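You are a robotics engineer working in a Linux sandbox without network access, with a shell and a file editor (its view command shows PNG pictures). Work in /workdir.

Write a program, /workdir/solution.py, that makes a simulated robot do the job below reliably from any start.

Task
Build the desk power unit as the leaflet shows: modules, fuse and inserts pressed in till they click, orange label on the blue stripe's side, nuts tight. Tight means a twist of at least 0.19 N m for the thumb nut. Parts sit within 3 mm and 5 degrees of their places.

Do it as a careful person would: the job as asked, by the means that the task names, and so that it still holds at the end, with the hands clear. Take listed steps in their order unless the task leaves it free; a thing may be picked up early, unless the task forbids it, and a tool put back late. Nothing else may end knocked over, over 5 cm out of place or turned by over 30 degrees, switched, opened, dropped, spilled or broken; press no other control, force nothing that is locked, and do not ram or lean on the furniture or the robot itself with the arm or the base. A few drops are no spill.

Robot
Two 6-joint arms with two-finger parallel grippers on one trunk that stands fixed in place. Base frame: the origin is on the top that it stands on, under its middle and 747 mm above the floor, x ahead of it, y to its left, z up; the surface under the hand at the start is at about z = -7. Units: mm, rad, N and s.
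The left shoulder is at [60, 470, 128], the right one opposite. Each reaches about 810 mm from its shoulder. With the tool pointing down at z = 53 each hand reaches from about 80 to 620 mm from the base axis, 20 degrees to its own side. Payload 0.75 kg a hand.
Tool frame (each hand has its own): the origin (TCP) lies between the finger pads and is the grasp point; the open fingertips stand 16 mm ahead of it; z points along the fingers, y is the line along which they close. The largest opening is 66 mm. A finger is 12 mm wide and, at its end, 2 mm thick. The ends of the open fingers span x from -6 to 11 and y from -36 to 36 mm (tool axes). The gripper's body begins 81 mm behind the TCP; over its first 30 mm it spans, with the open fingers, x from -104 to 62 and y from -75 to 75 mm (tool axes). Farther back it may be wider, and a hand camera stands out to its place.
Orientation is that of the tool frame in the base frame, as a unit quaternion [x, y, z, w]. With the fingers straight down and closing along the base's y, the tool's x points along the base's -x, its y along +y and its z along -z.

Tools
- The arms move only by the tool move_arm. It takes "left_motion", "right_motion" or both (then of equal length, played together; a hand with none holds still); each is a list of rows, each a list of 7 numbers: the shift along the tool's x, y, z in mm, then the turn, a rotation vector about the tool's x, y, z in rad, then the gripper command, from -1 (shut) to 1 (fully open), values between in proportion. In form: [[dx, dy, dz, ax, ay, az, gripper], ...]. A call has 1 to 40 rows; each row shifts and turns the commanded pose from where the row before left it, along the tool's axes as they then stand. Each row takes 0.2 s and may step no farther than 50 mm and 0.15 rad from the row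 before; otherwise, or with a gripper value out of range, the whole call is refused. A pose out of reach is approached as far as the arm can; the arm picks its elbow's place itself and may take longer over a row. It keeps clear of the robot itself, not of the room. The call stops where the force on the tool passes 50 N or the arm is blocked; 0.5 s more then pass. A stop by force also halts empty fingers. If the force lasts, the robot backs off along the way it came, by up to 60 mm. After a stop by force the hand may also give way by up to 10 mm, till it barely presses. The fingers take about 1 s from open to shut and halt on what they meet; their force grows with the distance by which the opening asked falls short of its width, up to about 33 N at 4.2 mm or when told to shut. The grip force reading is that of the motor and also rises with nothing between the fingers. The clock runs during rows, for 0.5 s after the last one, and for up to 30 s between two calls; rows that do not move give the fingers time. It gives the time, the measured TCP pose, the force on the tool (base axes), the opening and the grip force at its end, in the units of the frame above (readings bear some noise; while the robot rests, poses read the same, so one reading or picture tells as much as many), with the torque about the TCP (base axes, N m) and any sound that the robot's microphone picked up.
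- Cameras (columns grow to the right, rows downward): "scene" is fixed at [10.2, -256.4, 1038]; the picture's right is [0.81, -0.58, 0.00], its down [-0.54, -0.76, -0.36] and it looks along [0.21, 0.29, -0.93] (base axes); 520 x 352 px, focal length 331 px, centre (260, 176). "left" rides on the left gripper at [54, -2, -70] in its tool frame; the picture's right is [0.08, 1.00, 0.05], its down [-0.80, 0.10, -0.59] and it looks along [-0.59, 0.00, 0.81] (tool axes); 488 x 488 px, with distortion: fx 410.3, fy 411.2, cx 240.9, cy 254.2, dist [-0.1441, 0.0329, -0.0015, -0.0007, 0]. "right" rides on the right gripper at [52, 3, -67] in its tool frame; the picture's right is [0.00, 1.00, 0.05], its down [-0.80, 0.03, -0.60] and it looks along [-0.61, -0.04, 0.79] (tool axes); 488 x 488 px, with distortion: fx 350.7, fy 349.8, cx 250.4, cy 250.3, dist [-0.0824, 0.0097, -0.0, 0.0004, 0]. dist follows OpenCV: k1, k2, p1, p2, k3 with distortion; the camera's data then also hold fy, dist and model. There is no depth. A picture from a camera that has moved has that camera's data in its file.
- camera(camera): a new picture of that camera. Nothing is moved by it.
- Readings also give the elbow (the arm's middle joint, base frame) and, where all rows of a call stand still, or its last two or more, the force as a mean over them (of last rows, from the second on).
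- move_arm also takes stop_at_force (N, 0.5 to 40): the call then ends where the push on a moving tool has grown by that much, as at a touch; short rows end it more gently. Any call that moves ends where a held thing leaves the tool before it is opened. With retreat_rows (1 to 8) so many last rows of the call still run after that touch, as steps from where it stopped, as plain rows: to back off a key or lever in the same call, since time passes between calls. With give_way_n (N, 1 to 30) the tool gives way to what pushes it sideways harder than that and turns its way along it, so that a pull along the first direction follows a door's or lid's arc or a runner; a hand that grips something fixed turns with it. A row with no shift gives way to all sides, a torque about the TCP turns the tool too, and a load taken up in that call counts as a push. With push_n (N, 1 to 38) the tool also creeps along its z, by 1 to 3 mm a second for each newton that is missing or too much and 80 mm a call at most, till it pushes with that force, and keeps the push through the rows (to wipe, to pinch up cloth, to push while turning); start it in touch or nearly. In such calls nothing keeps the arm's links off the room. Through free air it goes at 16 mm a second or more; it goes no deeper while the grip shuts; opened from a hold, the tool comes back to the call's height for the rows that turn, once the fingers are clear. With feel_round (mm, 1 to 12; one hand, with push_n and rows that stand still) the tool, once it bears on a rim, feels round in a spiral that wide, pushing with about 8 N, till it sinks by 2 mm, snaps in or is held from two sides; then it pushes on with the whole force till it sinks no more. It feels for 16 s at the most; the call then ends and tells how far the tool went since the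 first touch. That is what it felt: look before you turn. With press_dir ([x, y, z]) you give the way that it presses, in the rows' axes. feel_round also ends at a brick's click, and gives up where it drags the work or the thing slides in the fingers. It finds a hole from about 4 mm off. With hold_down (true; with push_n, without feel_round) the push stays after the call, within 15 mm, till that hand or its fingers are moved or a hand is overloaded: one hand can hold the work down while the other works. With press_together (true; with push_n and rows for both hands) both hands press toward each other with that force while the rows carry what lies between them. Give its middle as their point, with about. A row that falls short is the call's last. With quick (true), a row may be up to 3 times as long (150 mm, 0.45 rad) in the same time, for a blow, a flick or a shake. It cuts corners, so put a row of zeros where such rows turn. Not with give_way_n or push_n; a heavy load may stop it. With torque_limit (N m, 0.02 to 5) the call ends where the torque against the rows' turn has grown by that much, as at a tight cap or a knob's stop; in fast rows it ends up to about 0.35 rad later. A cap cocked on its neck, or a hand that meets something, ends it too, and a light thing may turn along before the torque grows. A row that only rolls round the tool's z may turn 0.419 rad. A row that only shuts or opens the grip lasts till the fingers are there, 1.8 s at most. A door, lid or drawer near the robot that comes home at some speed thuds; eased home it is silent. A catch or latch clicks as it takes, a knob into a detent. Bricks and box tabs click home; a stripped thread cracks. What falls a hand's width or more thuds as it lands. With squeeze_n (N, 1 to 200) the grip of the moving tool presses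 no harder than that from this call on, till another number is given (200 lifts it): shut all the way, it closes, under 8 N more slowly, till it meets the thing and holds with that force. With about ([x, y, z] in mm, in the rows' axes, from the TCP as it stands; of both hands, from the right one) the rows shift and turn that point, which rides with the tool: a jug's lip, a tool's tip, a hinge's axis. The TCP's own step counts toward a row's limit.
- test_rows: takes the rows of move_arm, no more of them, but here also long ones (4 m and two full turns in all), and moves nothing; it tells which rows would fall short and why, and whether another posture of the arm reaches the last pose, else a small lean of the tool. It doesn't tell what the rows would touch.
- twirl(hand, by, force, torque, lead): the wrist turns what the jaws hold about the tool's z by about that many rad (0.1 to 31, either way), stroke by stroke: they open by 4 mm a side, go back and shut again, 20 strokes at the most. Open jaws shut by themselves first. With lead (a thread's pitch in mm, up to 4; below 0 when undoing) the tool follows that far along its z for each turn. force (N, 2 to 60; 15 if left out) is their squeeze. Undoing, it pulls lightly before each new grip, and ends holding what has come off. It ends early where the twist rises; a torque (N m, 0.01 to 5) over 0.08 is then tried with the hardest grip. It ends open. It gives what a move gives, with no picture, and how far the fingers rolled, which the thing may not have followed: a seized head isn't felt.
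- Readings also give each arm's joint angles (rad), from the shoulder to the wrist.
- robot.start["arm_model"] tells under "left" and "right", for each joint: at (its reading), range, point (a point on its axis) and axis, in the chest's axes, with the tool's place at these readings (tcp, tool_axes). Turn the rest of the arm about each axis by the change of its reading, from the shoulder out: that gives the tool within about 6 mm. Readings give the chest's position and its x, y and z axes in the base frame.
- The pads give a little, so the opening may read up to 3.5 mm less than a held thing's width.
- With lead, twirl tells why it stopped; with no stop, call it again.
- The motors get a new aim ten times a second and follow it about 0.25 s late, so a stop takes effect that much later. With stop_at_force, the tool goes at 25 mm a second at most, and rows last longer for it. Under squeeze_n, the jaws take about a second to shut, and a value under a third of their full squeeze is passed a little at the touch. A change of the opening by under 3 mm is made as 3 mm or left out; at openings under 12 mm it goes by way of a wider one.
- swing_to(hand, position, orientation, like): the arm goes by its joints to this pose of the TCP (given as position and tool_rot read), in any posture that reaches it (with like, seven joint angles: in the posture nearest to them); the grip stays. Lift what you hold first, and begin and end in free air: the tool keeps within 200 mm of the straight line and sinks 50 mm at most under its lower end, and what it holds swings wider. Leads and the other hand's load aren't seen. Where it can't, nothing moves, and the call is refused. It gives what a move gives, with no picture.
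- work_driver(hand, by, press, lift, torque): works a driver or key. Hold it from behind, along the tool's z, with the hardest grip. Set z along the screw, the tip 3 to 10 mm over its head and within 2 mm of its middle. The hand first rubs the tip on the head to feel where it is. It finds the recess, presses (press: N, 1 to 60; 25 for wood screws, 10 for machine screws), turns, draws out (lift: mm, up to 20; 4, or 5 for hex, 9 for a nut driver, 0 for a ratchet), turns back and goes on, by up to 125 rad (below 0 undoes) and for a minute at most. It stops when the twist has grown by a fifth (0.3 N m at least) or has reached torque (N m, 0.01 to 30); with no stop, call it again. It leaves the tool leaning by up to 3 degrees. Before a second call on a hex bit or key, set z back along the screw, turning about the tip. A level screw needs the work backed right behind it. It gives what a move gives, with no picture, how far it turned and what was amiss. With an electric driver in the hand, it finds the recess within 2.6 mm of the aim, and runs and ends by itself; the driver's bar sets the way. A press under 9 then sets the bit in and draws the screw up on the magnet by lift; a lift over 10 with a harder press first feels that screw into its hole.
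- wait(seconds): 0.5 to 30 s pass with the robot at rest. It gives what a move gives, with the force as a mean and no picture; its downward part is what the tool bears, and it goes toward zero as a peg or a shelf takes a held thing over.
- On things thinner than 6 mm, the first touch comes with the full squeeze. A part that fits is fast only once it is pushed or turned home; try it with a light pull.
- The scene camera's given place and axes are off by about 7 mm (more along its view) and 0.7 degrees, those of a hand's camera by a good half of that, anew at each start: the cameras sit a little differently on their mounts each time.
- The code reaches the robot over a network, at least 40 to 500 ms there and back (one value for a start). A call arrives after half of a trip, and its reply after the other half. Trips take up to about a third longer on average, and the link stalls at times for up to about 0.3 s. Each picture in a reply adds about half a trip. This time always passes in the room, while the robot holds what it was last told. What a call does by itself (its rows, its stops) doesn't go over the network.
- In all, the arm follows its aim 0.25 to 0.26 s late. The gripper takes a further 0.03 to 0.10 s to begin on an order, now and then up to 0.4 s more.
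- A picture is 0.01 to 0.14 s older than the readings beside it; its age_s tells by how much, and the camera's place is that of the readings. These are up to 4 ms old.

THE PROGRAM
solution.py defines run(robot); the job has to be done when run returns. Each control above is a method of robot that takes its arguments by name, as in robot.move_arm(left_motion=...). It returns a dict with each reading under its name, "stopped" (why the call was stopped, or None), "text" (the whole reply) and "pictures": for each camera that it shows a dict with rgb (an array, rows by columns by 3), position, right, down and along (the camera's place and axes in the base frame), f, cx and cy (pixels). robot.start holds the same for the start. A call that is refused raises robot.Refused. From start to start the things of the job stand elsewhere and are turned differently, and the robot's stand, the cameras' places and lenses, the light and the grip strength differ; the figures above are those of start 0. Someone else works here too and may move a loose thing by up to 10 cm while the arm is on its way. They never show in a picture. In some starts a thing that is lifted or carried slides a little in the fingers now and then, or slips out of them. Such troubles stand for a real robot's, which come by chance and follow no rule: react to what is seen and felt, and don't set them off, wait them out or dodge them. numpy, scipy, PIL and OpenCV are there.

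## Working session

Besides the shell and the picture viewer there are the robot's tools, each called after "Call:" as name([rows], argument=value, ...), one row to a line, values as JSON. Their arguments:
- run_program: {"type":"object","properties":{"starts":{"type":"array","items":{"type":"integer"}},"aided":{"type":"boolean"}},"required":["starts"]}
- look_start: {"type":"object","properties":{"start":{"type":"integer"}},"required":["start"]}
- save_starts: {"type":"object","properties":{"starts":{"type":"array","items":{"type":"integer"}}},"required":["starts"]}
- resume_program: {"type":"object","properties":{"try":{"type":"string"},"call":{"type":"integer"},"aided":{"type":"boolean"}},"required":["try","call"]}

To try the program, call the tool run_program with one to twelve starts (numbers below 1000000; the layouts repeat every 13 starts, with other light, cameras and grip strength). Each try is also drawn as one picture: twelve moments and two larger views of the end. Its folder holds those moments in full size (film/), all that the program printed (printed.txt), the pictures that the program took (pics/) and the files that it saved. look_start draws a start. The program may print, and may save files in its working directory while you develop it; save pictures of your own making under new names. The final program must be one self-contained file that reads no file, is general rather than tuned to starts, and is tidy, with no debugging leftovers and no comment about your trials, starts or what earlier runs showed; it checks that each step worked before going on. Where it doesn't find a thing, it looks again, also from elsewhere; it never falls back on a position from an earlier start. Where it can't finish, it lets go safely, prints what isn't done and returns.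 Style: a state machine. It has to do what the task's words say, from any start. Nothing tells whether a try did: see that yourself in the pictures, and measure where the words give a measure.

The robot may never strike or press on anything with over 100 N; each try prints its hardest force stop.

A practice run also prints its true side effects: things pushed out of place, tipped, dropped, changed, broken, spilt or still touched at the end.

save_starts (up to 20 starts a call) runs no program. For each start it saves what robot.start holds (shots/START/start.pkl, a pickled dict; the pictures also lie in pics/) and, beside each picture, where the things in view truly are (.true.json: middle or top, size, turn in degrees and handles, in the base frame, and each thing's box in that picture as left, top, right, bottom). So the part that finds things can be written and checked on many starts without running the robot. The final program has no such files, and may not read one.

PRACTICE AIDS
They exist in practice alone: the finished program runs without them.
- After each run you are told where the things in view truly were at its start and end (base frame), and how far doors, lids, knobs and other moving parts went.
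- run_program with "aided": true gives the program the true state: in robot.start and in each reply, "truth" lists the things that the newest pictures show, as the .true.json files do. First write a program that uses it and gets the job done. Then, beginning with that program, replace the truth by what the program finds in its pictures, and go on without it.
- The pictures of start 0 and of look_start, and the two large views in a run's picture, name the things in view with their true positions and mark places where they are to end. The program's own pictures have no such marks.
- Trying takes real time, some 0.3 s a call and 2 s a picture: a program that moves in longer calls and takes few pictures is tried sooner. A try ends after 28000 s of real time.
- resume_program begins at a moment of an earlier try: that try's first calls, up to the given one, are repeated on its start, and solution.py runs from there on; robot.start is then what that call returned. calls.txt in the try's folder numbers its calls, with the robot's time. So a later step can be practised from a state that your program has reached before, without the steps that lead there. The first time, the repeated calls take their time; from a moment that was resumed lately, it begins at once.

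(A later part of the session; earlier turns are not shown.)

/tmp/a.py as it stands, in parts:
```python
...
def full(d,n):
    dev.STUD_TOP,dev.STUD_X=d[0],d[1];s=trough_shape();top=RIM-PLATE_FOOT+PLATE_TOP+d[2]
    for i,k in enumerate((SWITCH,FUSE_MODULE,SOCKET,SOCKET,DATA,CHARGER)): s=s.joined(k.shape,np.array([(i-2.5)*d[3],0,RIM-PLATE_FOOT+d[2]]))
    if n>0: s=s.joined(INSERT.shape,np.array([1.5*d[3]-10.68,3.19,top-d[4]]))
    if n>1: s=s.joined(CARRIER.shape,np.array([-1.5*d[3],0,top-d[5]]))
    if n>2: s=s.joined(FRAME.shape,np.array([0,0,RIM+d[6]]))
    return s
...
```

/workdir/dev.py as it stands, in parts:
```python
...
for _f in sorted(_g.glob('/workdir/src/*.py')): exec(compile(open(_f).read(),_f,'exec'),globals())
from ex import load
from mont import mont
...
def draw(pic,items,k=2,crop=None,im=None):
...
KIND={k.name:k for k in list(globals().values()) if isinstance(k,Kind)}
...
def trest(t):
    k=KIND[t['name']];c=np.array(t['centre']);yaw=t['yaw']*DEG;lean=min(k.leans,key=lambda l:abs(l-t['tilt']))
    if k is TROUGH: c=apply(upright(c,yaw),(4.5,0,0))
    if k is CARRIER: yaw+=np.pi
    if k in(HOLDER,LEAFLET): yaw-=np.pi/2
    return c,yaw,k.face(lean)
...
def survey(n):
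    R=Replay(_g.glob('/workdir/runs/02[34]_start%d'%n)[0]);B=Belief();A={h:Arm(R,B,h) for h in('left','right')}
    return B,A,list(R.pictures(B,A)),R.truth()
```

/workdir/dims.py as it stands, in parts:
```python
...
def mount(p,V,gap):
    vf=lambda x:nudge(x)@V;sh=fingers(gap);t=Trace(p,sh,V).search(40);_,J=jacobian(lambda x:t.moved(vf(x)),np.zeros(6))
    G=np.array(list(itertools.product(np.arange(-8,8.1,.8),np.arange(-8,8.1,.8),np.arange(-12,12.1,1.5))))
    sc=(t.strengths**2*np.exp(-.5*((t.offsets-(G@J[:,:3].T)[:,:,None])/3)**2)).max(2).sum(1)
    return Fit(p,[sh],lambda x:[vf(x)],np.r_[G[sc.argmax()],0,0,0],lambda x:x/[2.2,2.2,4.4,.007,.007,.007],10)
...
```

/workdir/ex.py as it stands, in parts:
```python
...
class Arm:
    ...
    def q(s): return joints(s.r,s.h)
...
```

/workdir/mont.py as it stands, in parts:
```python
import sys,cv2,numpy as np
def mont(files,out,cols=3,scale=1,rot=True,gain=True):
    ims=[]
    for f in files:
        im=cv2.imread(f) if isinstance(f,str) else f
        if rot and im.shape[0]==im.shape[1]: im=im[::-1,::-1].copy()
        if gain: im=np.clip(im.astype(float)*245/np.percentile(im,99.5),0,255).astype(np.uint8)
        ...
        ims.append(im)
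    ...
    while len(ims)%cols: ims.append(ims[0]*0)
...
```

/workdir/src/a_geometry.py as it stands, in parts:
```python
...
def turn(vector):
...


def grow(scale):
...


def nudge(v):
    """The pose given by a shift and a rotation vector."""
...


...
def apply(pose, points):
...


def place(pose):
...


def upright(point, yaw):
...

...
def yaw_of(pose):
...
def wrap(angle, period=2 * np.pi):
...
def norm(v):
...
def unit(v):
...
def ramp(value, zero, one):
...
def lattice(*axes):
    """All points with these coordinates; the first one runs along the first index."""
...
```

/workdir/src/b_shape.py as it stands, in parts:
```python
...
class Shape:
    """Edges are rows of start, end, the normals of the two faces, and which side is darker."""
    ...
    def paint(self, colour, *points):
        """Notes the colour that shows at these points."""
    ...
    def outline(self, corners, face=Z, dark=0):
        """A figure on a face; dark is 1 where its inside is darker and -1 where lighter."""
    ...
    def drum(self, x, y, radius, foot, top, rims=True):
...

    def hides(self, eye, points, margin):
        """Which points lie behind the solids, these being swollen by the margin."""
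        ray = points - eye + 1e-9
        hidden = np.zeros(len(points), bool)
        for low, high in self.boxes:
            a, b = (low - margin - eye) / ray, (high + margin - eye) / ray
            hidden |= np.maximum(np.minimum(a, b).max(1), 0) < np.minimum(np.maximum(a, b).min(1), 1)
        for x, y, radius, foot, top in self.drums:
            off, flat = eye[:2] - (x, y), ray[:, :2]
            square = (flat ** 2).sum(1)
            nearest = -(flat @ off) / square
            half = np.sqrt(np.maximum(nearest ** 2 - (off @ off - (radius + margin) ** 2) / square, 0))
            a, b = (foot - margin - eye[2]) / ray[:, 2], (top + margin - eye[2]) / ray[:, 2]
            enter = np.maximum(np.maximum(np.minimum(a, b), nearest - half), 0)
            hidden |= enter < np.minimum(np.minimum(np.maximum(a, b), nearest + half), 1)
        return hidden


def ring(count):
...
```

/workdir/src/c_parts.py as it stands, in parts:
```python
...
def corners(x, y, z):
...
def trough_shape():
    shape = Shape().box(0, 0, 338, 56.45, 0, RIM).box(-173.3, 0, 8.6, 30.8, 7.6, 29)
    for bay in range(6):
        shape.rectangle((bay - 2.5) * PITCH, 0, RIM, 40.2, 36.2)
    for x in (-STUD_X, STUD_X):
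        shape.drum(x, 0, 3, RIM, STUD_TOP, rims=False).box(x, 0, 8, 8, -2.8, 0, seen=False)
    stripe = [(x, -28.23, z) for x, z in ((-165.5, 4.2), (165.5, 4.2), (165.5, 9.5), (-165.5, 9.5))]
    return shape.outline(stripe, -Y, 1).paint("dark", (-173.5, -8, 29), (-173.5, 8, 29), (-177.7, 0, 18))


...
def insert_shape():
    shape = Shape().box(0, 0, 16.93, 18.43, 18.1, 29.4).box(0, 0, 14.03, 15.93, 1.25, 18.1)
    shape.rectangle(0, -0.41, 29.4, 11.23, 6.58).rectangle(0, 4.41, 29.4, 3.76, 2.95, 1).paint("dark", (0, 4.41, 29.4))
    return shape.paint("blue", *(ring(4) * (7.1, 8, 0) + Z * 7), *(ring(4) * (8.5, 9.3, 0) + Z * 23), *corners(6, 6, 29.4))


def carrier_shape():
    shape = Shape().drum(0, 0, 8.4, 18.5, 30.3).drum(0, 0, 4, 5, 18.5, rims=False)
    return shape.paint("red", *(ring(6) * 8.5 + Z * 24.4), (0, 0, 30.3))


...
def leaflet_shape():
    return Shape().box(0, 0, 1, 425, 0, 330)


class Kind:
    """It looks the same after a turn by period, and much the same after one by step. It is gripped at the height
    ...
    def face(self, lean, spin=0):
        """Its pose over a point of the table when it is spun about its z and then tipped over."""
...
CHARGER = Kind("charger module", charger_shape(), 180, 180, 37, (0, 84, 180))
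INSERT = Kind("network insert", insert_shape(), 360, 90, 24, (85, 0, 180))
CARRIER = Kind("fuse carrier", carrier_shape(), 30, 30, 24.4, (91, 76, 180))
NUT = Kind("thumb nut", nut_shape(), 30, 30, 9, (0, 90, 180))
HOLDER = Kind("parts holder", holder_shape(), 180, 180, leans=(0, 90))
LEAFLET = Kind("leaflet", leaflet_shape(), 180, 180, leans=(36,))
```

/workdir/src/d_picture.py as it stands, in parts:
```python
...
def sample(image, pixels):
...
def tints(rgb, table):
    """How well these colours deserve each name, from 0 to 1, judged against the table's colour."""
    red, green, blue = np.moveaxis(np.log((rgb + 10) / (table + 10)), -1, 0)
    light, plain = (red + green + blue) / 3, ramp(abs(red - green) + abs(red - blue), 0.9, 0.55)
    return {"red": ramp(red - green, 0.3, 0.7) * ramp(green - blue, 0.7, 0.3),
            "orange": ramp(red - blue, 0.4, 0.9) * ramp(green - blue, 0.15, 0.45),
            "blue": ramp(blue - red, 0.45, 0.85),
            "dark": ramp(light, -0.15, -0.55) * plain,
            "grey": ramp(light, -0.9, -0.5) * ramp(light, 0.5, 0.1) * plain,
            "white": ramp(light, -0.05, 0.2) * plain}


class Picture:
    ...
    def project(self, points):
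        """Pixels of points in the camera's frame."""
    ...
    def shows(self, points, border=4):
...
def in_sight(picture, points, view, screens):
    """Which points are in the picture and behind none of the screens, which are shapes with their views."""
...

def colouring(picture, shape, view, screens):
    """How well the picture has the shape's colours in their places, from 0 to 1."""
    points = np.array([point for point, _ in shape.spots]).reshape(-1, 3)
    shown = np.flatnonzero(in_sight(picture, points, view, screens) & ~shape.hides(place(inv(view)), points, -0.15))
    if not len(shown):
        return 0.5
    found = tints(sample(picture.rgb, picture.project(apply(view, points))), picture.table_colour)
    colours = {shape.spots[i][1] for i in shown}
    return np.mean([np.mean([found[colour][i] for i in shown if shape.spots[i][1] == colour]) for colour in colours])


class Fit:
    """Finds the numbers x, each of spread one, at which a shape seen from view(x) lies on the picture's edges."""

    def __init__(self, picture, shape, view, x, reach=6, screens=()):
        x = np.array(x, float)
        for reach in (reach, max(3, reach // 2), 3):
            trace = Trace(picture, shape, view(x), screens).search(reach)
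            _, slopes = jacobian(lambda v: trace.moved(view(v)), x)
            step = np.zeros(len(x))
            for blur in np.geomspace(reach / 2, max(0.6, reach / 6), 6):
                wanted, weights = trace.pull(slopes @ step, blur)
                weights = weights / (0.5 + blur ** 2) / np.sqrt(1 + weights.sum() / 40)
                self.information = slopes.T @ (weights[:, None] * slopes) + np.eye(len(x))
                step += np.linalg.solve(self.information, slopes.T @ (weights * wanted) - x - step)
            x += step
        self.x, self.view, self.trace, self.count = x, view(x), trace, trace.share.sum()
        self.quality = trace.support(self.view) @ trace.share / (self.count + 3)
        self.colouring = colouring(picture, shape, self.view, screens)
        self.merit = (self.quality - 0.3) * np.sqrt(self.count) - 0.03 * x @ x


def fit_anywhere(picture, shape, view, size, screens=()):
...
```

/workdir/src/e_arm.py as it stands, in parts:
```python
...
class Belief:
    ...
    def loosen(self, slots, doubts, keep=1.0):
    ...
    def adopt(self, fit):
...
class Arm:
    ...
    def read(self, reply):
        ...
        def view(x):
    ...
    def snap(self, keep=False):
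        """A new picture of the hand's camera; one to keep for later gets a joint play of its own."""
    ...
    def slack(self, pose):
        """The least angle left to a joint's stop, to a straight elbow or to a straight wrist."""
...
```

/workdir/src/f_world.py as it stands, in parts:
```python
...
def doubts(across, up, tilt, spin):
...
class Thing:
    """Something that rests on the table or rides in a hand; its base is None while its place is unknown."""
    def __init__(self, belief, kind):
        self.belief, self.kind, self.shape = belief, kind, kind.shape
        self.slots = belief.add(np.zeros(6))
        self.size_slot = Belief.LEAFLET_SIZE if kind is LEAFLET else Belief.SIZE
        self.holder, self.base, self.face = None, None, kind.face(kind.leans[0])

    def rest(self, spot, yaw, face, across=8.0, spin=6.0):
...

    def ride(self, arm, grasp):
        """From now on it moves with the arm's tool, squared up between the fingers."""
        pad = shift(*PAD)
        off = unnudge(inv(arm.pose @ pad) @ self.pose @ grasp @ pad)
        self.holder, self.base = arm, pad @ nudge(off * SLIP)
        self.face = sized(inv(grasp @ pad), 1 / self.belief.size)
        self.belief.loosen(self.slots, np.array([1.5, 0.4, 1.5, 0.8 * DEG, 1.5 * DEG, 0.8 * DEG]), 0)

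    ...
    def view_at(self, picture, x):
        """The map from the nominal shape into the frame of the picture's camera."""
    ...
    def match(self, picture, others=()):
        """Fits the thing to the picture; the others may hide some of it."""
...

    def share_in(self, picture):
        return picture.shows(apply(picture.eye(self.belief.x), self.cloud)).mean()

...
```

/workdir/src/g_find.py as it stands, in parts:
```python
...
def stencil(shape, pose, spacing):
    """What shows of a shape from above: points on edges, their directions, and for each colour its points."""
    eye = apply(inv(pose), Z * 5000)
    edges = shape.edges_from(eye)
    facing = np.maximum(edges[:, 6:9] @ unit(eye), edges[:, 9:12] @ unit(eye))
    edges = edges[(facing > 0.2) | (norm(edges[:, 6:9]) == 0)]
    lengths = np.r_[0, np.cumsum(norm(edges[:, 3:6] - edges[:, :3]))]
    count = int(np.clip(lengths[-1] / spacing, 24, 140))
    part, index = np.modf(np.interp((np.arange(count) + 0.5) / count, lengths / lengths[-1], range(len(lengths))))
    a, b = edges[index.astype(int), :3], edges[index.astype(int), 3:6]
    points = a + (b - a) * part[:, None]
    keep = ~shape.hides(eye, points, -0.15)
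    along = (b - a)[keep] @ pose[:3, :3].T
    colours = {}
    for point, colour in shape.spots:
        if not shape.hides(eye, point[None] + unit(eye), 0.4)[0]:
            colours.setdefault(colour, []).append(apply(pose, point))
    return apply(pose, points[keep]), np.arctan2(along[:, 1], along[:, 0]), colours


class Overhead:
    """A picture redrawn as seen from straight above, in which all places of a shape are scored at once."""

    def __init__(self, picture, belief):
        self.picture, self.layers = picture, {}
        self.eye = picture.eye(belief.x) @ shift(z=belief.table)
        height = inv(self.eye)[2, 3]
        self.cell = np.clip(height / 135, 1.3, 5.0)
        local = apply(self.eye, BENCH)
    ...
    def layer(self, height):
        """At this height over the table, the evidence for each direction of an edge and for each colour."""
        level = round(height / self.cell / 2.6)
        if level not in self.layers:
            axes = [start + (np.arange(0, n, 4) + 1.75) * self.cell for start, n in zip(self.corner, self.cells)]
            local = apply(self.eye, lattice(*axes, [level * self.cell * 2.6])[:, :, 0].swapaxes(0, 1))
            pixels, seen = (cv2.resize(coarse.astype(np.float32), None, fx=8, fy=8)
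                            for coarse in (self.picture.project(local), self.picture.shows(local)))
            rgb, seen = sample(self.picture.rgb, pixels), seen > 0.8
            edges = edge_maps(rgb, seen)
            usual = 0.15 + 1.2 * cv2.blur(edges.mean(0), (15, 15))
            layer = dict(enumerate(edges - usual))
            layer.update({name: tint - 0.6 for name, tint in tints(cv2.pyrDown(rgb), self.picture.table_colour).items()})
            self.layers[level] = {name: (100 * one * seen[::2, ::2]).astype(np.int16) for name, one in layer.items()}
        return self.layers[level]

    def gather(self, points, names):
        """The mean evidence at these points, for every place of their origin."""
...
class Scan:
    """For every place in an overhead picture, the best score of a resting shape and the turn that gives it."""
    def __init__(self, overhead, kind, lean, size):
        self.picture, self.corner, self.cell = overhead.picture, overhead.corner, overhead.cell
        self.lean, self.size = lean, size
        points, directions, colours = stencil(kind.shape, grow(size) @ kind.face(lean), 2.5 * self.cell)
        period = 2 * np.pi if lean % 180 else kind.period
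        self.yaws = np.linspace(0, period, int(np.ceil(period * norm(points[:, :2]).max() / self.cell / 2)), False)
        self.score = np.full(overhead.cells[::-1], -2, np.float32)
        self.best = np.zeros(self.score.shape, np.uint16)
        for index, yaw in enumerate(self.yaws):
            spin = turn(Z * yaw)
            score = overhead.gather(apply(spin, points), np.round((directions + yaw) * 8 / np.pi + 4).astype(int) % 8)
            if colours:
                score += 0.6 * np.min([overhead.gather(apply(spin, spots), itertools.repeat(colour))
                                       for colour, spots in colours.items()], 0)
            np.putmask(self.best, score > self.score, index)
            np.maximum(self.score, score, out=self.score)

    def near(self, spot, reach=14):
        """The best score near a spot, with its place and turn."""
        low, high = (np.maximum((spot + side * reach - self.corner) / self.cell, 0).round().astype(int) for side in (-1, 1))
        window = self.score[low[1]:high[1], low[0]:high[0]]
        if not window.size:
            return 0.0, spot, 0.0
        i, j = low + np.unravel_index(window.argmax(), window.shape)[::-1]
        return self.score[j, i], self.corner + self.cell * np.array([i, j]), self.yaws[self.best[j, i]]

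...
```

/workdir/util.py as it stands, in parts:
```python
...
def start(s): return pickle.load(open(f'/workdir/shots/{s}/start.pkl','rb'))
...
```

View /workdir/v/m.png

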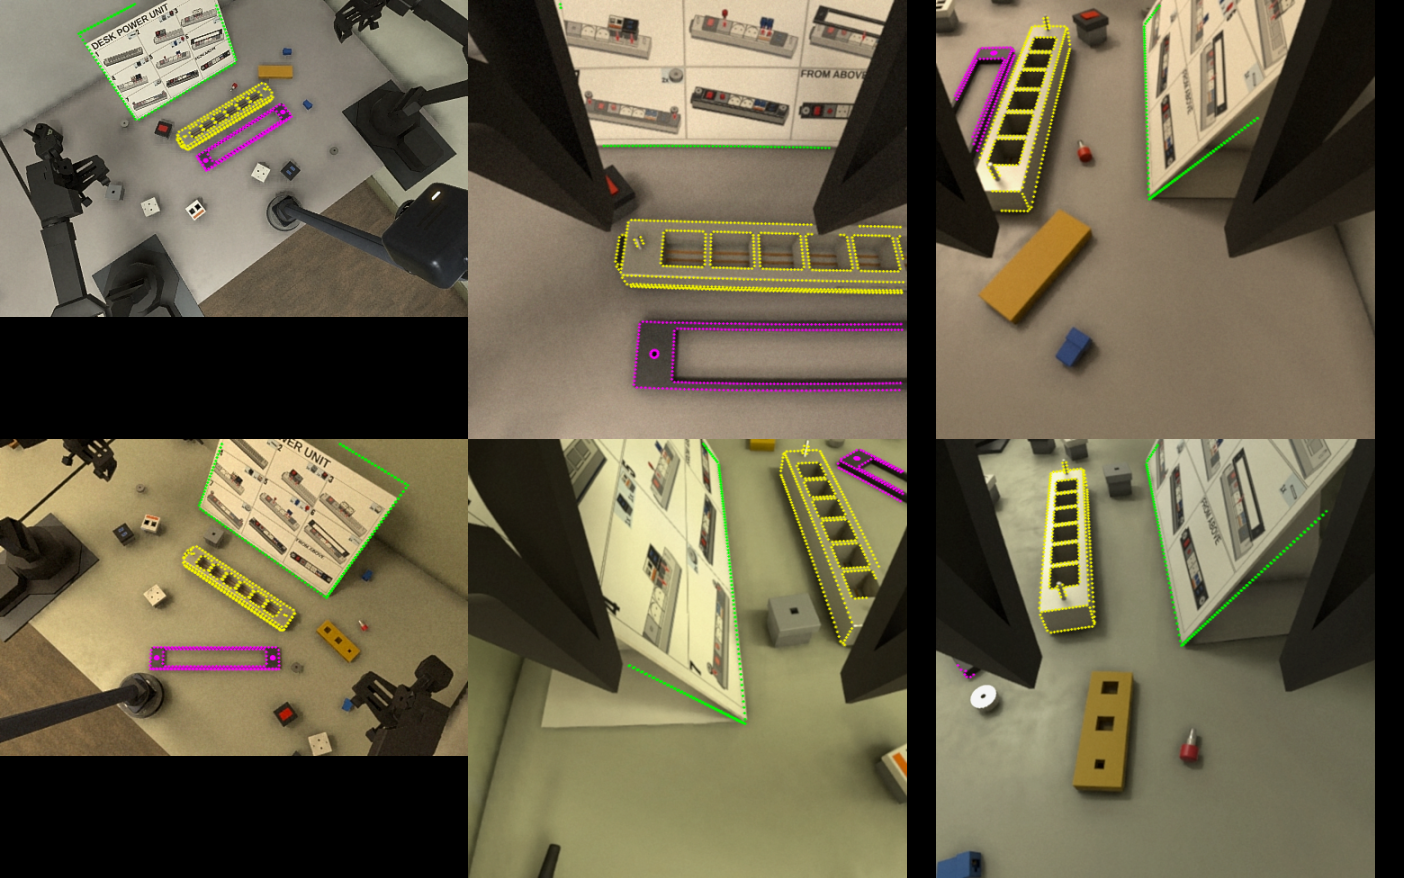

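```bash
cd /workdir && cat > /tmp/t.py <<'E'
from dev import *
ims=[]
for n in(13,14,19):
    B,A,P,T=survey(n);th=[]
    for k in(TROUGH,FRAME,LEAFLET):
        t=[t for t in T if t['name']==k.name][0];o=Thing(B,k);c,yaw,f=trest(t);o.rest(c,yaw,f,.5,.3);B.x[o.size_slot]=t['size'][0]/k.length;th.append(o)
    for p in P:
        for o in th[:2]:
            if o.share_in(p)>.5:
                f=o.match(p)
                if f and f.quality>.5: B.adopt(f)
    o=th[2];s=B.x[2];foot=upright(apply(o.pose,(0,0,0)),yaw);R=[]
    for lean in np.arange(26,35,1.):
        sh=Shape().box(0,0,.5,425,0,268/np.cos(lean*DEG));q=[]
        for p in(P[20],P[8],P[18]):
            v=p.eye(B.x)@foot@turn(Y*-lean*DEG)@grow(s);q.append(Fit(p,sh,lambda x:v@nudge(x*[2,2,1,.001,.001,.005]),np.zeros(6)).quality)
        R.append(np.mean(q))
    print(np.array(R))
    p=P[20];v=p.eye(B.x)@foot@turn(Y*-30*DEG)@grow(s);sh=Shape().box(0,0,.5,425,0,309.5);v=Fit(p,sh,lambda x:v@nudge(x*[2,2,1,.001,.001,.005]),np.zeros(6)).view
    G=lattice([0.],np.arange(-230,230.),np.arange(330,-20,-1.))[0].swapaxes(0,1)
    im=sample(p.rgb,p.project(apply(v,G))).astype(np.uint8)[:,:,::-1].copy()
    for z in range(0,330,20): cv2.putText(im,'%d-'%z,(0,333-z),0,.3,(255,0,0))
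    ims.append(im)
mont(ims,'v/m.png',3,1)
E
python - < /tmp/t.py
```

```text
[0.65 0.68 0.73 0.82 0.84 0.71 0.67 0.63 0.5 ]
[0.55 0.57 0.68 0.79 0.89 0.77 0.6  0.55 0.52]
[0.58 0.6  0.63 0.8  0.86 0.81 0.7  0.62 0.58]
```

View /workdir/v/m.png

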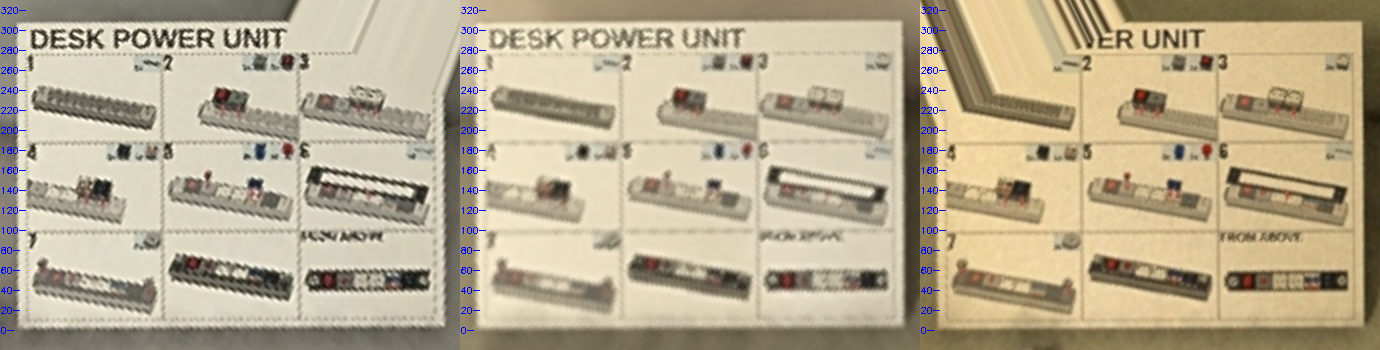

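```bash
cd /workdir && cat > ed.py <<'E'
def sub(f,a,b,n=1):
    f=f if '.' in f else __import__('glob').glob('/workdir/src/%s_*.py'%f)[0]
    s=open(f).read();assert a in s,(f,a);open(f,'w').write(s.replace(a,b,n))
def between(f,a,z,b):
    "replace from a up to (not including) z; z None = to the end"
    f=f if '.' in f else __import__('glob').glob('/workdir/src/%s_*.py'%f)[0]
    s=open(f).read();i=s.index(a);j=s.index(z,i+1) if z else len(s);open(f,'w').write(s[:i]+b+s[j:])
E
python - <<'E'
from ed import *
sub('c','''    return Shape().box(0, 0, 1, 425, 0, 330)''','''    shape = Shape().box(0, 0, 1, 425, 3, 309).box(0, 0, 0.1, 1, 0, 3, seen=False)
    return shape.paint("white", *((0.5, y, z) for y in (-190, -50, 90, 195) for z in (20, 110)))''')
sub('c','leans=(36,)','leans=(30,)')
sub('c','''    return shape.outline(stripe, -Y, 1).paint(''','''    shape.outline(stripe, -Y, 1).paint("grey", *corners(150, 17, RIM), *corners(45, 23, RIM))
    return shape.paint(''')
between('g','        self.yaws = np.linspace','    def near','''        steps = np.ceil(period * norm(points[:, :2]).max() / self.cell / 2)
        self.yaws = np.linspace(0, period, min(int(steps), 180), False)
        top, self.best = np.full(overhead.cells[::-1], -1, np.float32), np.zeros(overhead.cells[::-1], np.uint8)
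        for index, yaw in enumerate(self.yaws):
            spin = turn(Z * yaw)
            score = overhead.gather(apply(spin, points), np.round((directions + yaw) * 8 / np.pi + 4).astype(int) % 8)
            if colours:
                score += 0.6 * np.min([overhead.gather(apply(spin, spots), itertools.repeat(colour))
                                       for colour, spots in colours.items()], 0)
            np.putmask(self.best, score > top, index)
            np.maximum(top, score, out=top)
        self.score = (top * 100).astype(np.int8)
        rows, columns = np.nonzero((top == cv2.dilate(top, np.ones((15, 15)))) & (top > 0.1))
        self.peaks = (self.corner + self.cell * np.column_stack([columns, rows]))[np.argsort(-top[rows, columns])[:4]]

''')
between('g','        return self.score[j, i]',None,'''        return self.score[j, i] / 100, self.corner + self.cell * np.array([i, j]), self.yaws[self.best[j, i]]
''')
E
cat > t_scan2.py <<'E'
from dev import *
import sys
KS=SWITCH,FUSE_MODULE,SOCKET,DATA,CHARGER,INSERT,CARRIER,NUT
for n in map(int,sys.argv[1:]):
    B,A,P,T=survey(n);th=[]
    for k in(FRAME,TROUGH):
        t=[t for t in T if t['name']==k.name][0];o=Thing(B,k);o.rest(*trest(t),8,2);th.append(o)
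        for p in sorted(P,key=lambda p:-o.share_in(p))[:5]:
            f=o.match(p,th)
            if f and f.quality>.5: B.adopt(f)
    t0=time.time();S={k:[] for k in KS}
    for p in P[:-1]:
        O=Overhead(p,B)
        for k in KS: S[k].append(Scan(O,k,k.leans[0],B.size))
    print(n,'%.1fs'%(time.time()-t0),B.x[:2],[t for t in T if t['name']=='cover frame'][0]['size'][0]/338,T[0]['foot_top_z'][0])
    def ev(k,c): return sorted([int(100*x) for x in(s.near(c,16)[0] for s in S[k]) if abs(x)>.08])[::-1]
    for k in KS:
        C=[np.array(t['centre'][:2]) for t in T if t['name']==k.name]
        F=[(ev(k,p),p) for s in S[k] for p in s.peaks if min(norm(p-c) for c in C)>40];F.sort(key=lambda f:-sum(f[0][:2]))
        print('  ',k.name[:6],*[ev(k,c) for c in C],'| false',F and F[0][0],F and [t['name'][:6] for t in T if norm(F[0][1]-t['centre'][:2])<25])
E
(python t_scan.py $(seq 13 24) > /tmp/a.txt & python t_scan2.py 13 19 22 | tr -d ','; wait; cat /tmp/a.txt)
```

```text
13 4.2s [-4.65  0.99] 1.0 -7.0
   switch [71 69 49 48 20 17] | false [13 11 -17 -19 -25 -31] []
   fuse m [55 47 35 28 12] | false [52 47 39 28 27 16 15] []
   socket [42 35 22 16 -15] [] | false [49 35 33 22 17] ['data m']
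   data m [37 30 26 18 18] | false [11 10 -17 -20 -22 -25 -28] []
   charge [51] | false [11 11 -23 -24 -25 -27 -28 -28] []
   networ [56 48 41 33 31] [52 49 37 30 22] | false [17 15 -17 -19 -30] []
   fuse c [45 37 30 22 19 17] | false [33 31 16 12 -27] ['switch']
   thumb  [43 39 33 27 18] [31 28 13] | false [31 28 10] ['data m']
19 4.3s [-7.55  0.96] 0.9704142011834319 -8.0
   switch [65 61 32] | false [12 9 -23 -23 -27] []
   fuse m [56 52 52 46 26 9] | false [44 43 43 40 28 22] []
   socket [33 -12] [39 35 17] | false [47 40 12] ['data m']
   data m [60 45 13] | false [14] []
   charge [63 47 21 17] | false [12 10 -20 -22 -28] []
   networ [31 25 25 -17] [47 43 35] | false [43 40 11 -9] ['charge']
   fuse c [47 37 30 30 27] | false [39 38 17 -28 -35] []
   thumb  [41 38] [41 37 36 33 28 20 19] | false [25 15] ['data m']
22 5.4s [-0.33  1.06] 1.0798816568047338 -5.0
   switch [76 74 42 21] | false [12 10 9 -10 -13 -21] []
   fuse m [64 56 51 40] | false [50 41 38 22 22] []
   socket [55 35 21 18 16] [62 60 38 -9] | false [48 46 42 42 15 9] ['data m']
   data m [70 68 67 61 37 10] | false [14 12 -12 -28 -31 -37] []
   charge [79 68 53 26] | false [12 11 -13] ['socket']
   networ [55 39 38 9] [48 47 45 42 26 24 15 13] | false [41 28 25 18] ['charge']
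   fuse c [45 42 41 38 36 30] | false [38 36 30 11 -23] ['switch']
   thumb  [54 48 45 36 33] [52 47 35 16 9] | false [23 18 11 9] []Traceback (most recent call last):
  File "/workdir/t_scan.py", line 8, in <module>
    C=sorted([(*s.near(p,4),s.size) for s in S for p in s.peaks()],key=lambda x:-x[0])
                                                        ~~~~~~~^^
TypeError: 'numpy.ndarray' object is not callable
/workdir/src/b_shape.py:78: RuntimeWarning: divide by zero encountered in scalar divide
  spread = np.arccos(min(1.0, radius / norm(away)))
```

```bash
cd /workdir
python - <<'E'
from ed import *
sub('b','radius / norm(away)','radius / (norm(away) + 1e-9)')
sub('g','''            layer.update({name: tint - 0.6 for name, tint in tints(cv2.pyrDown(rgb), self.picture.table_colour).items()})
''','''            for name, tint in tints(cv2.blur(rgb, (2, 2))[::2, ::2], self.picture.table_colour).items():
                layer[name] = (tint + 2 * cv2.dilate(tint, np.ones((3, 3)))) / 3 - 0.6
''')
between('f','        self.holder, self.base, self.face = None, None','    def ride','''        self.rest((0, 0), 0, kind.leans[0])
        self.base = None

    def rest(self, spot, yaw, lean, spin=0, across=8.0):
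        self.holder, self.base, self.face = None, upright((*spot[:2], 0), yaw), self.kind.face(lean, spin)
        self.lean, self.votes = lean, {spin + other: 0.4 * (other == 0) for other in self.kind.spins}
        turned = min(10, 700 / self.kind.length)
        self.belief.loosen(self.slots, doubts(across, 0.5, 2, turned) if lean > 45 else doubts(across, 0.2, 0.03, turned), 0)

    @property
    def spin(self):
        return max(self.votes, key=self.votes.get)

''')
sub('f','''    def share_in(''','''    def recognise(self, picture, others=()):
        """Fits a resting thing to a picture in each way round that looks much alike, and keeps the likeliest."""
        fits = {}
        for spin in self.votes:
            self.face = self.kind.face(self.lean, spin)
            fits[spin] = self.match(picture, others)
        if all(fits.values()) and any(fit.good for fit in fits.values()):
            for spin, fit in fits.items():
                self.votes[spin] += fit.merit + 0.2 * fit.colouring * np.sqrt(fit.count)
        self.face, fit = self.kind.face(self.lean, self.spin), fits[self.spin]
        if fit and fit.good:
            self.belief.adopt(fit)
        return fit

    def share_in(''')
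sub('d','''        self.merit = (self.quality - 0.3) * np.sqrt(self.count) - 0.03 * x @ x
''','''        self.merit = (self.quality - 0.3) * np.sqrt(self.count) - 0.03 * x @ x
        self.good = self.quality > 0.36 and self.colouring > 0.35
''')
open('src/g_find.py','a').write('''

class Bench:
    """All that is on the bench; the things that are easiest to tell come first."""

    def __init__(self, belief):
        self.belief, self.clutter = belief, np.zeros((0, 3))
        self.things = [Thing(belief, kind) for kind in (FRAME, TROUGH, LEAFLET, HOLDER, SWITCH, DATA, CHARGER, SOCKET,
                                                        SOCKET, FUSE_MODULE, INSERT, INSERT, CARRIER, NUT, NUT)]
        self.trough = self.things[1]

    @property
    def missing(self):
        return [thing for thing in self.things if thing.base is None]

    def cloud(self, *without):
        """Points in all that stands on the bench."""
        return np.vstack([self.clutter] + [thing.cloud for thing in self.things
                                           if thing.base is not None and not thing.holder and thing not in without])

    def search(self, things, pictures, any_lean=False, witnesses=()):
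        """Looks for the things in the pictures; the witnesses are further pictures that only confirm."""
        scans = {thing.kind: [] for thing in things}
        for thing in things:
            thing.base = None
        for picture in pictures:
            overhead = Overhead(picture, self.belief)
            for thing in {thing.kind: thing for thing in things}.values():
                size, doubt = self.belief.x[thing.size_slot], np.sqrt(self.belief.spread.diagonal()[thing.size_slot])
                sizes = size + doubt * np.array([-1.1, 0, 1.1] if doubt * thing.kind.length > 8 else [0])
                leans = thing.kind.leans if any_lean or thing.kind is HOLDER else thing.kind.leans[:1]
                scans[thing.kind] += [Scan(overhead, thing.kind, *how) for how in itertools.product(leans, sizes)]
        for thing in things:
            self.identify(thing, self.guesses(thing, scans[thing.kind]), witnesses)

    def guesses(self, thing, scans):
        """The likeliest free places, each with its score, turn and lean, and the pictures that show it best."""
        taken = np.vstack([Z * 999, *(other.cloud for other in self.things if other.base is not None)])
        found = []
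        for scan in scans:
            alike = [other for other in scans if (other.lean, other.size) == (scan.lean, scan.size)]
            for peak in scan.peaks:
                if norm(taken[:, :2] - peak).min() > min(thing.kind.length / 2.5, 24):
                    views = sorted(((*other.near(peak), other.picture) for other in alike), key=lambda view: -view[0])
                    best, spot, yaw, _ = views[0]
                    score = best + sum(np.clip(view[0], -0.1, 0.3) for view in views[1:2] + views[2:][-2:]) / 2
                    found.append((score, spot, yaw, scan.lean, [view[3] for view in views[:3] if view[0] >= best / 2]))
        kept = []
        for guess in sorted(found, key=lambda guess: -guess[0]):
            if all(guess[0] > 0.6 * other[0] and (norm(guess[1] - other[1]) > 20 or guess[3] != other[3]) for other in kept):
                kept.append(guess)
        return kept[:4]

    def identify(self, thing, guesses, witnesses):
        """Fits the thing at each guess and keeps the best one, if that is good enough."""
        belief, outcomes = self.belief, []
        before = belief.x, belief.spread
        for score, spot, yaw, lean, pictures in guesses:
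            for flip in (0, np.pi) if thing.kind is INSERT and lean % 180 else (0,):
                belief.x, belief.spread = (one.copy() for one in before)
                thing.rest(spot, yaw + flip, lean)
                further = sorted(witnesses, key=lambda picture: -thing.share_in(picture))[:5]
                fits = [fit for fit in (thing.recognise(picture, self.things) for picture in pictures + further) if fit]
                worth = sum((fit.quality + 0.4 * fit.colouring - 0.004 * fit.x @ fit.x) * fit.count for fit in fits)
                worth /= 1 + sum(fit.count for fit in fits)
                outcomes.append((worth + score / 4, belief.x, belief.spread, dict(vars(thing))))
        note("identify", thing, outcomes, guesses)
        outcomes.append((0.75, *before, {"base": None}))
        _, belief.x, belief.spread, state = max(outcomes, key=lambda outcome: outcome[0])
        vars(thing).update(state)
''')
sub('dev.py','from ex import load','def note(*a): pass\nfrom ex import load')
E
cat > t_find.py <<'E'
from dev import *
import sys,dev
N={}
def note(tag,o,out,g): N[o]=sorted([(int(100*x[0]),place(x[3]['base'])) for x in out],key=lambda x:-x[0])
dev.note=note
for n in map(int,sys.argv[1:]):
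    B,A,P,T=survey(n);W=Bench(B);t0=time.time()
    W.search(W.things[:3],P[-1:],witnesses=P[:-1]);t1=time.time();W.search(W.missing,P[:-1]);out=[]
    for o in W.things:
        C=[trest(t) for t in T if t['name']==o.kind.name];tag=o.kind.name[:3]+o.kind.name.split()[-1][0].upper()
        false=[w for w,p in N[o] if min(norm((c[0]-p)[:2]) for c in C)>40]
        s='%s%s'%(tag,N[o][0][0] if N[o] else '')+('/%d'%false[0] if false else '')
        if o.base is None: s+=' MISSING'
        else:
            st=o.base@nudge(B.x[o.slots]);c=min(C,key=lambda c:norm((c[0]-place(st))[:2]));d=norm((c[0]-place(st))[:2])
            e=wrap(yaw_of(st)+o.spin*DEG*(o.lean==0)-c[1],o.kind.period if o.lean==0 or o.kind is HOLDER else 2*np.pi)/DEG
            if d>(8 if o.kind is not LEAFLET else 30) or (abs(e)>8 and o.kind is not NUT) or (o.lean and o.spin): s+='(d%.0f y%.0f s%d)'%(d,e,o.spin)
        out.append(s)
    print(n,'%.0f+%.0fs'%(t1-t0,time.time()-t1),'sz%+.3f'%(B.size-[t for t in T if t['name']=='cover frame'][0]['size'][0]/338),*out,flush=True)
E
export OMP_NUM_THREADS=1 OPENBLAS_NUM_THREADS=1; (python t_find.py $(seq 13 18) > /tmp/a.txt & python t_find.py $(seq 19 24) > /tmp/b.txt; wait; cat /tmp/a.txt /tmp/b.txt)
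```

```text
13 6+11s sz-0.012 covF136 socT120/92(d10 y-0 s0) leaL134/70(d32 y-0 s0) parH137(d13 y-0 s0) swiM129(d11 y-1 s0) datM129 chaM130(d8 y0 s0) socM139(d8 y0 s0) socM125 fusM113/69(d10 y0 s90) netI103(d9 y0 s0) netI100(d13 y-0 s0) fusC96(d11 y-2 s0) thuN101/37(d11 y-1 s0) thuN99/54(d9 y15 s0)
14 5+13s sz-0.008 covF124 socT115/95 leaL145/74 parH133 swiM134 datM145 chaM133 socM141 socM135 fusM125/67 netI103 netI101 fusC95/47 thuN117 thuN98
15 5+11s sz-0.007 covF135 socT126/108 leaL147 parH126 swiM140 datM145 chaM133 socM143 socM134 fusM107/72(d6 y-90 s0) netI114 netI107/11 fusC115(d1 y81 s0) thuN130 thuN108
16 4+11s sz-0.003 covF129 socT127 leaL138/91 parH145 swiM146 datM146 chaM142 socM142 socM138 fusM119 netI116 netI105 fusC113/27 thuN121 thuN109/84
17 5+11s sz-0.002 covF130 socT124/97 leaL142/64 parH127/70 swiM131(d2 y180 s0) datM121 chaM133 socM138 socM125 fusM122/65 netI108 netI99 fusC101/18(d4 y-83 s0) thuN121 thuN101/55
18 6+11s sz-0.014 covF133 socT117/93 leaL137/72 parH140/116 swiM138 datM144 chaM143 socM136 socM135 fusM124/84 netI101/11(d4 y10 s0) netI107/11(d7 y1 s90) fusC112 thuN122 thuN121
19 6+10s sz-0.002 covF135 socT121/106 leaL141/70 parH130 swiM135 datM137 chaM139 socM138 socM137 fusM116 netI96 netI81 fusC102(d5 y80 s0) thuN110/94 thuN102/94
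20 5+10s sz-0.003 covF127 socT127/100 leaL135/81 parH152 swiM129(d9 y-0 s0) datM141 chaM140 socM136(d8 y-1 s0) socM136 fusM123 netI113 netI73 MISSING fusC73/53 MISSING thuN108 thuN106(d8 y-7 s0)
21 6+12s sz-0.005 covF131/113 socT134/100 leaL139/133 parH146 swiM137(d2 y180 s0) datM136 chaM138 socM138 socM137 fusM121 netI99 netI98 fusC105/44 thuN109/90 thuN109/88
22 6+12s sz-0.007 covF127 socT124/102 leaL145/70 parH143 swiM144 datM147 chaM146 socM147 socM137 fusM127 netI107 netI101 fusC96 thuN118 thuN116
23 5+12s sz-0.013 covF129 socT131/109 leaL141/61 parH147 swiM143 datM136 chaM141 socM135 socM134 fusM127 netI93 netI71 MISSING fusC104(d7 y-81 s0) thuN126 thuN116
24 6+12s sz+0.002 covF135 socT129/110 leaL146/84 parH151 swiM138 datM140 chaM127 socM145 socM131 fusM138 netI105/13 netI77/13(d11 y-81 s0) fusC98(d4 y83 s0) thuN115 thuN108
```

```bash
cd /workdir && cat > /tmp/t.py <<'E'
from dev import *
ims=[]
for n in(13,15,17,19,20,23,24):
    B,A,P,T=survey(n);th=[]
    for k in(FRAME,TROUGH):
        t=[t for t in T if t['name']==k.name][0];o=Thing(B,k);c,y,_=trest(t);o.rest(c,y,0,0,1);th.append(o)
        for p in sorted(P,key=lambda p:-o.share_in(p))[:5]:
            f=o.match(p,th)
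            if f and f.quality>.5: B.adopt(f)
    for t in sorted([t for t in T if t['name'] in('fuse carrier','network insert')],key=lambda t:t['name']):
        k=KIND[t['name']];o=Thing(B,k);c,y,_=trest(t);o.rest(c,y,min(k.leans,key=lambda l:abs(l-t['tilt'])),0,2)
        for p in sorted(P,key=lambda p:(o.share_in(p)<1,norm(place(o.view_at(p,B.x)))))[:2]:
            f=o.match(p,th)
            if not f: ims.append(ims[-1]*0);continue
            im=draw(p,[(o.shape,f.view)],k=3,crop=56);cv2.putText(im,'%d %d q%.2f c%.2f'%(n,t['tilt'],f.quality,f.colouring),(2,12),0,.42,(255,255,255));ims.append(im)
mont(ims,'v/m.png',6,1,rot=False)
E
python - < /tmp/t.py
```

```text
(no output)
```

View /workdir/v/m.png

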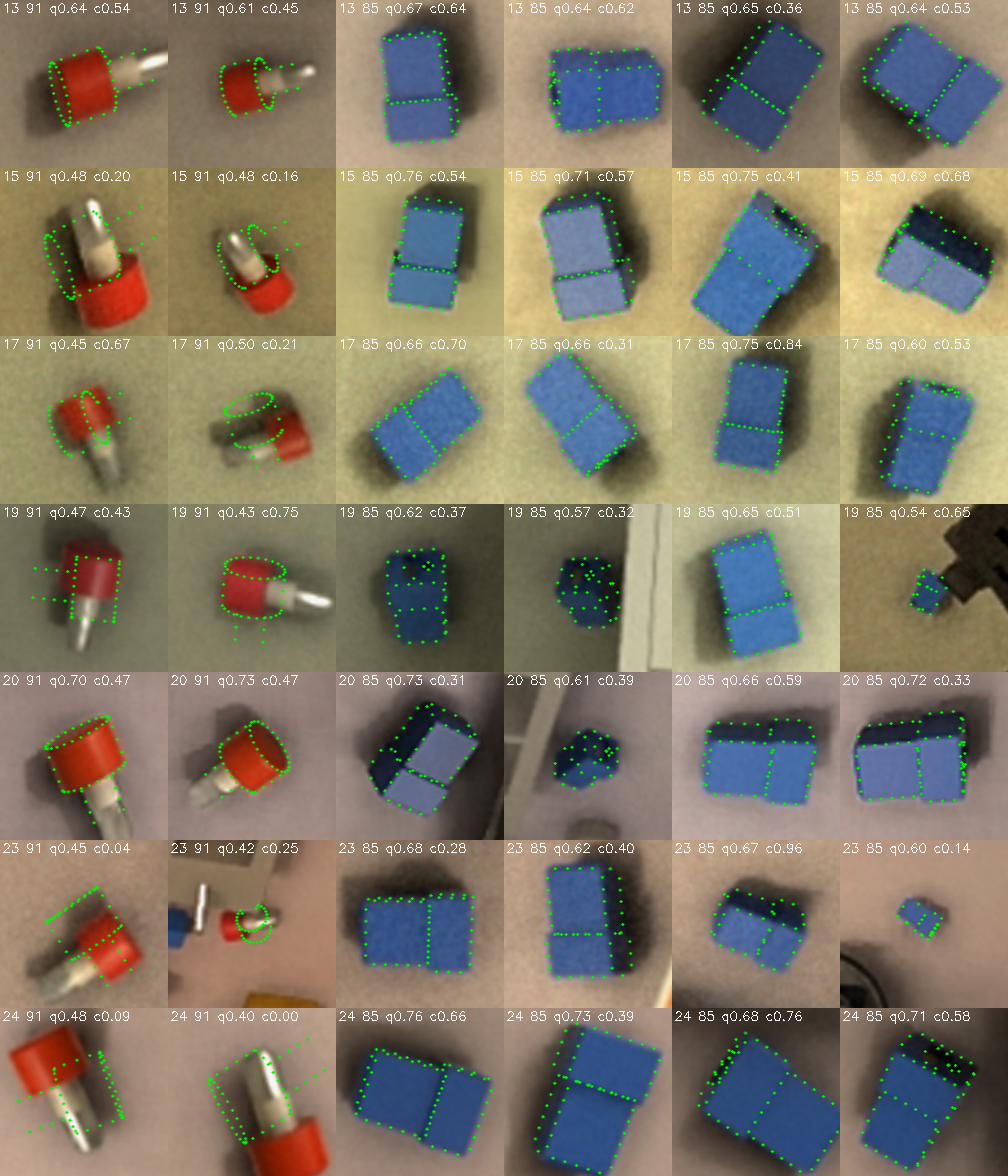

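```bash
cd /workdir && python - <<'E'
from ed import *
between('d','def colouring(','class Fit','''def colouring(picture, shape, view, screens):
    """How well the picture has the shape's colours in their places, from 0 to 1."""
    points, colours = shape.spots_from(place(inv(view)))
    shown = in_sight(picture, points, view, screens)
    if not shown.any():
        return 0.5
    found = tints(sample(picture.rgb, picture.project(apply(view, points[shown]))), picture.table_colour)
    return np.mean([found[colour][index] for index, colour in enumerate(colours[shown])])


''')
sub('b','''    def hides(''','''    def spots_from(self, eye):
        """The points and the colours of the spots that face the eye."""
        points = np.array([point for point, _ in self.spots]).reshape(-1, 3)
        facing = ~self.hides(eye, points + unit(eye - points), 0.45)
        return points[facing], np.array([colour for _, colour in self.spots])[facing]

    def hides(''')
between('g','    colours = {}\n','class Overhead','''    spots, colours = shape.spots_from(eye)
    return (apply(pose, points[keep]), np.arctan2(along[:, 1], along[:, 0]),
            {colour: apply(pose, spots[colours == colour]) for colour in colours})


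''')
sub('d','ramp(blue - red, 0.45, 0.85)','ramp(blue - red, 0.25, 0.6)')
sub('c','.drum(0, 0, 4, 5, 18.5, rims=False)','.drum(0, 0, 3.7, 12.5, 18.5, rims=False).drum(0, 0, 2.8, 0, 12.5, rims=False)')
sub('c','.paint("dark", (0, 4.41, 29.4))','\n    shape.paint("dark", (-0.5, 4.41, 29.4), (0.5, 4.41, 29.4))')
sub('c','''*(ring(4) * (7.1, 8, 0) + Z * 7), *(ring(4) * (8.5, 9.3, 0) + Z * 23), *corners(6, 6, 29.4))''','''*corners(6, 6, 29.4), *(ring(4) * (8.5, 9.3, 0) + Z * 23),
                       *(ring(4) * (7.1, 8, 0) + Z * 5), *(ring(4) * (7.1, 8, 0) + Z * 12))''')
sub('c','ring(6) * 8.5','ring(12) * 8.45')
sub('g','(0, np.pi) if thing.kind is INSERT and lean % 180 else (0,)','(0, np.pi) if thing.kind.length < 50 and lean % 180 else (0,)')
sub('t_find.py',"o.kind.period if o.lean==0 or o.kind is HOLDER else 2*np.pi","o.kind.period if o.lean==0 or o.kind is HOLDER else np.pi/2 if o.kind is CARRIER else 2*np.pi")
sub('t_find.py',"d>(8 if","d>(14 if");sub('t_find.py',"abs(e)>8","abs(e)>11")
E
export OMP_NUM_THREADS=1 OPENBLAS_NUM_THREADS=1; (python t_find.py $(seq 13 18) > /tmp/a.txt & python t_find.py $(seq 19 24) > /tmp/b.txt; wait; cat /tmp/a.txt /tmp/b.txt | sed 's/sz.*fusM/fusM/')
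cat > t_views.py <<'E'
from dev import *
# coverage of candidate survey views for several cameras
G=BENCH[(BENCH[:,0]>40)&(BENCH[:,0]<670)&(abs(BENCH[:,1])<560)][::3]
G=G[(np.minimum(norm(G[:,:2]-(60,470)),norm(G[:,:2]-(60,-470)))<690)&(np.maximum(abs(G[:,0]-60),abs(abs(G[:,1])-470))>120)&(norm(G)>70)]
class R:
    def __init__(s,n): s.start=util.start(n)
    def camera(s,camera): return s.start
cams=[]
for n in range(0,16):
    r=R(n);B=Belief();cams.append([Arm(r,B,h) for h in('left','right')])
print([int(c[0].snap().focal[0]) for c in cams])
for gap in(66,0):
    pics=[]
    for c in cams:
        for a in c: a.gap=gap
        pics.append([a.snap() for a in c])
    V=[(x,y,w) for x in range(200,500,60) for y in range(0,500,60) for w in range(-180,180,30)]
    pose=lambda a,v:upright((v[0],-a.side*v[1],240),a.side*v[2]*DEG)@DOWN
    V=[v for v in V if cams[0][0].slack(pose(cams[0][0],v))>.15]
    C=np.zeros((len(V),len(cams),len(G)),np.float32)
    for i,v in enumerate(V):
        for j,c in enumerate(cams):
            for a,p in zip(c,pics[j]):
                E=a.mount@inv(pose(a,v));ok=np.ones(len(G),bool)
                for d in((25,0,30),(-25,0,30),(0,25,30),(0,-25,30)): ok&=p.shows(apply(E,G+d))
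                C[i,j]+=ok*ramp(norm(apply(E,G)),640,420)
    f=lambda S:np.exp(-1.3*S).mean((-1,-2));ch=[]
    for k in range(10):
        ch.append(f(C+C[ch].sum(0)).argmin())
        if k in(7,9):
            for _ in range(2):
                for i in range(len(ch)): ch[i]=f(C+C[ch].sum(0)-C[ch[i]]).argmin()
            S=C[ch].sum(0);print(gap,k+1,'%.3f'%f(S),'<.5: %.3f <1.3: %.3f'%((S<.5).mean(),(S<1.3).mean()),[V[i] for i in ch])
E
python t_views.py
```

```text
13 6+11s fusM113/72 netI122 netI119 fusC110 thuN101/36 thuN97/58
14 5+12s fusM123/63 netI117 netI115 fusC108/55 thuN117 thuN99
15 5+12s fusM107/82(d6 y-90 s0) netI132 netI123 fusC123 thuN130 thuN108
16 4+11s fusM119 netI132 netI121 fusC122/42 thuN121 thuN109/82
17 5+12s fusM122/67 netI120 netI118 fusC76/35 thuN121 thuN101/60
18 6+12s fusM124/82 netI126/21 netI104/22(d10 y1 s270) fusC125/43 thuN122 thuN121
19 6+10s fusM116 netI116 netI98 fusC115/17(d4 y-12 s0) thuN110/94 thuN102/93
20 5+10s fusM123 netI131 netI84(d12 y-94 s0) fusC99/60 thuN109 thuN106
21 6+13s fusM121 netI121 netI117 fusC113/40 thuN110/93 thuN109/91
22 6+13s fusM127 netI124 netI120 fusC114 thuN118 thuN114
23 5+12s fusM127 netI116 netI71 MISSING fusC111/48 thuN126 thuN116
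24 6+12s fusM138 netI124 netI81/9(d11 y-81 s0) fusC96/45 thuN115 thuN108
[410, 376, 377, 395, 384, 317, 391, 367, 407, 335, 348, 361, 346, 362, 334, 320]
66 8 0.074 <.5: 0.003 <1.3: 0.099 [(260, 60, 0), (200, 360, 0), (200, 480, 0), (260, 120, 120), (440, 420, 60), (440, 180, -180), (440, 180, -60), (200, 240, -60)]
66 10 0.039 <.5: 0.001 <1.3: 0.024 [(320, 120, 30), (200, 420, 0), (260, 480, 0), (200, 360, 90), (440, 420, 60), (200, 0, 120), (440, 180, -60), (200, 180, -60), (440, 180, -180), (380, 120, -30)]
0 8 0.335 <.5: 0.172 <1.3: 0.696 [(440, 360, 60), (260, 300, 0), (200, 60, -60), (440, 480, 60), (440, 180, -30), (200, 420, 30), (440, 180, 30), (200, 0, 150)]
0 10 0.265 <.5: 0.127 <1.3: 0.528 [(440, 360, 60), (320, 360, -180), (200, 60, -60), (440, 480, 60), (440, 180, -30), (200, 420, 30), (440, 180, 30), (200, 0, 150), (260, 240, 120), (440, 360, -30)]
```

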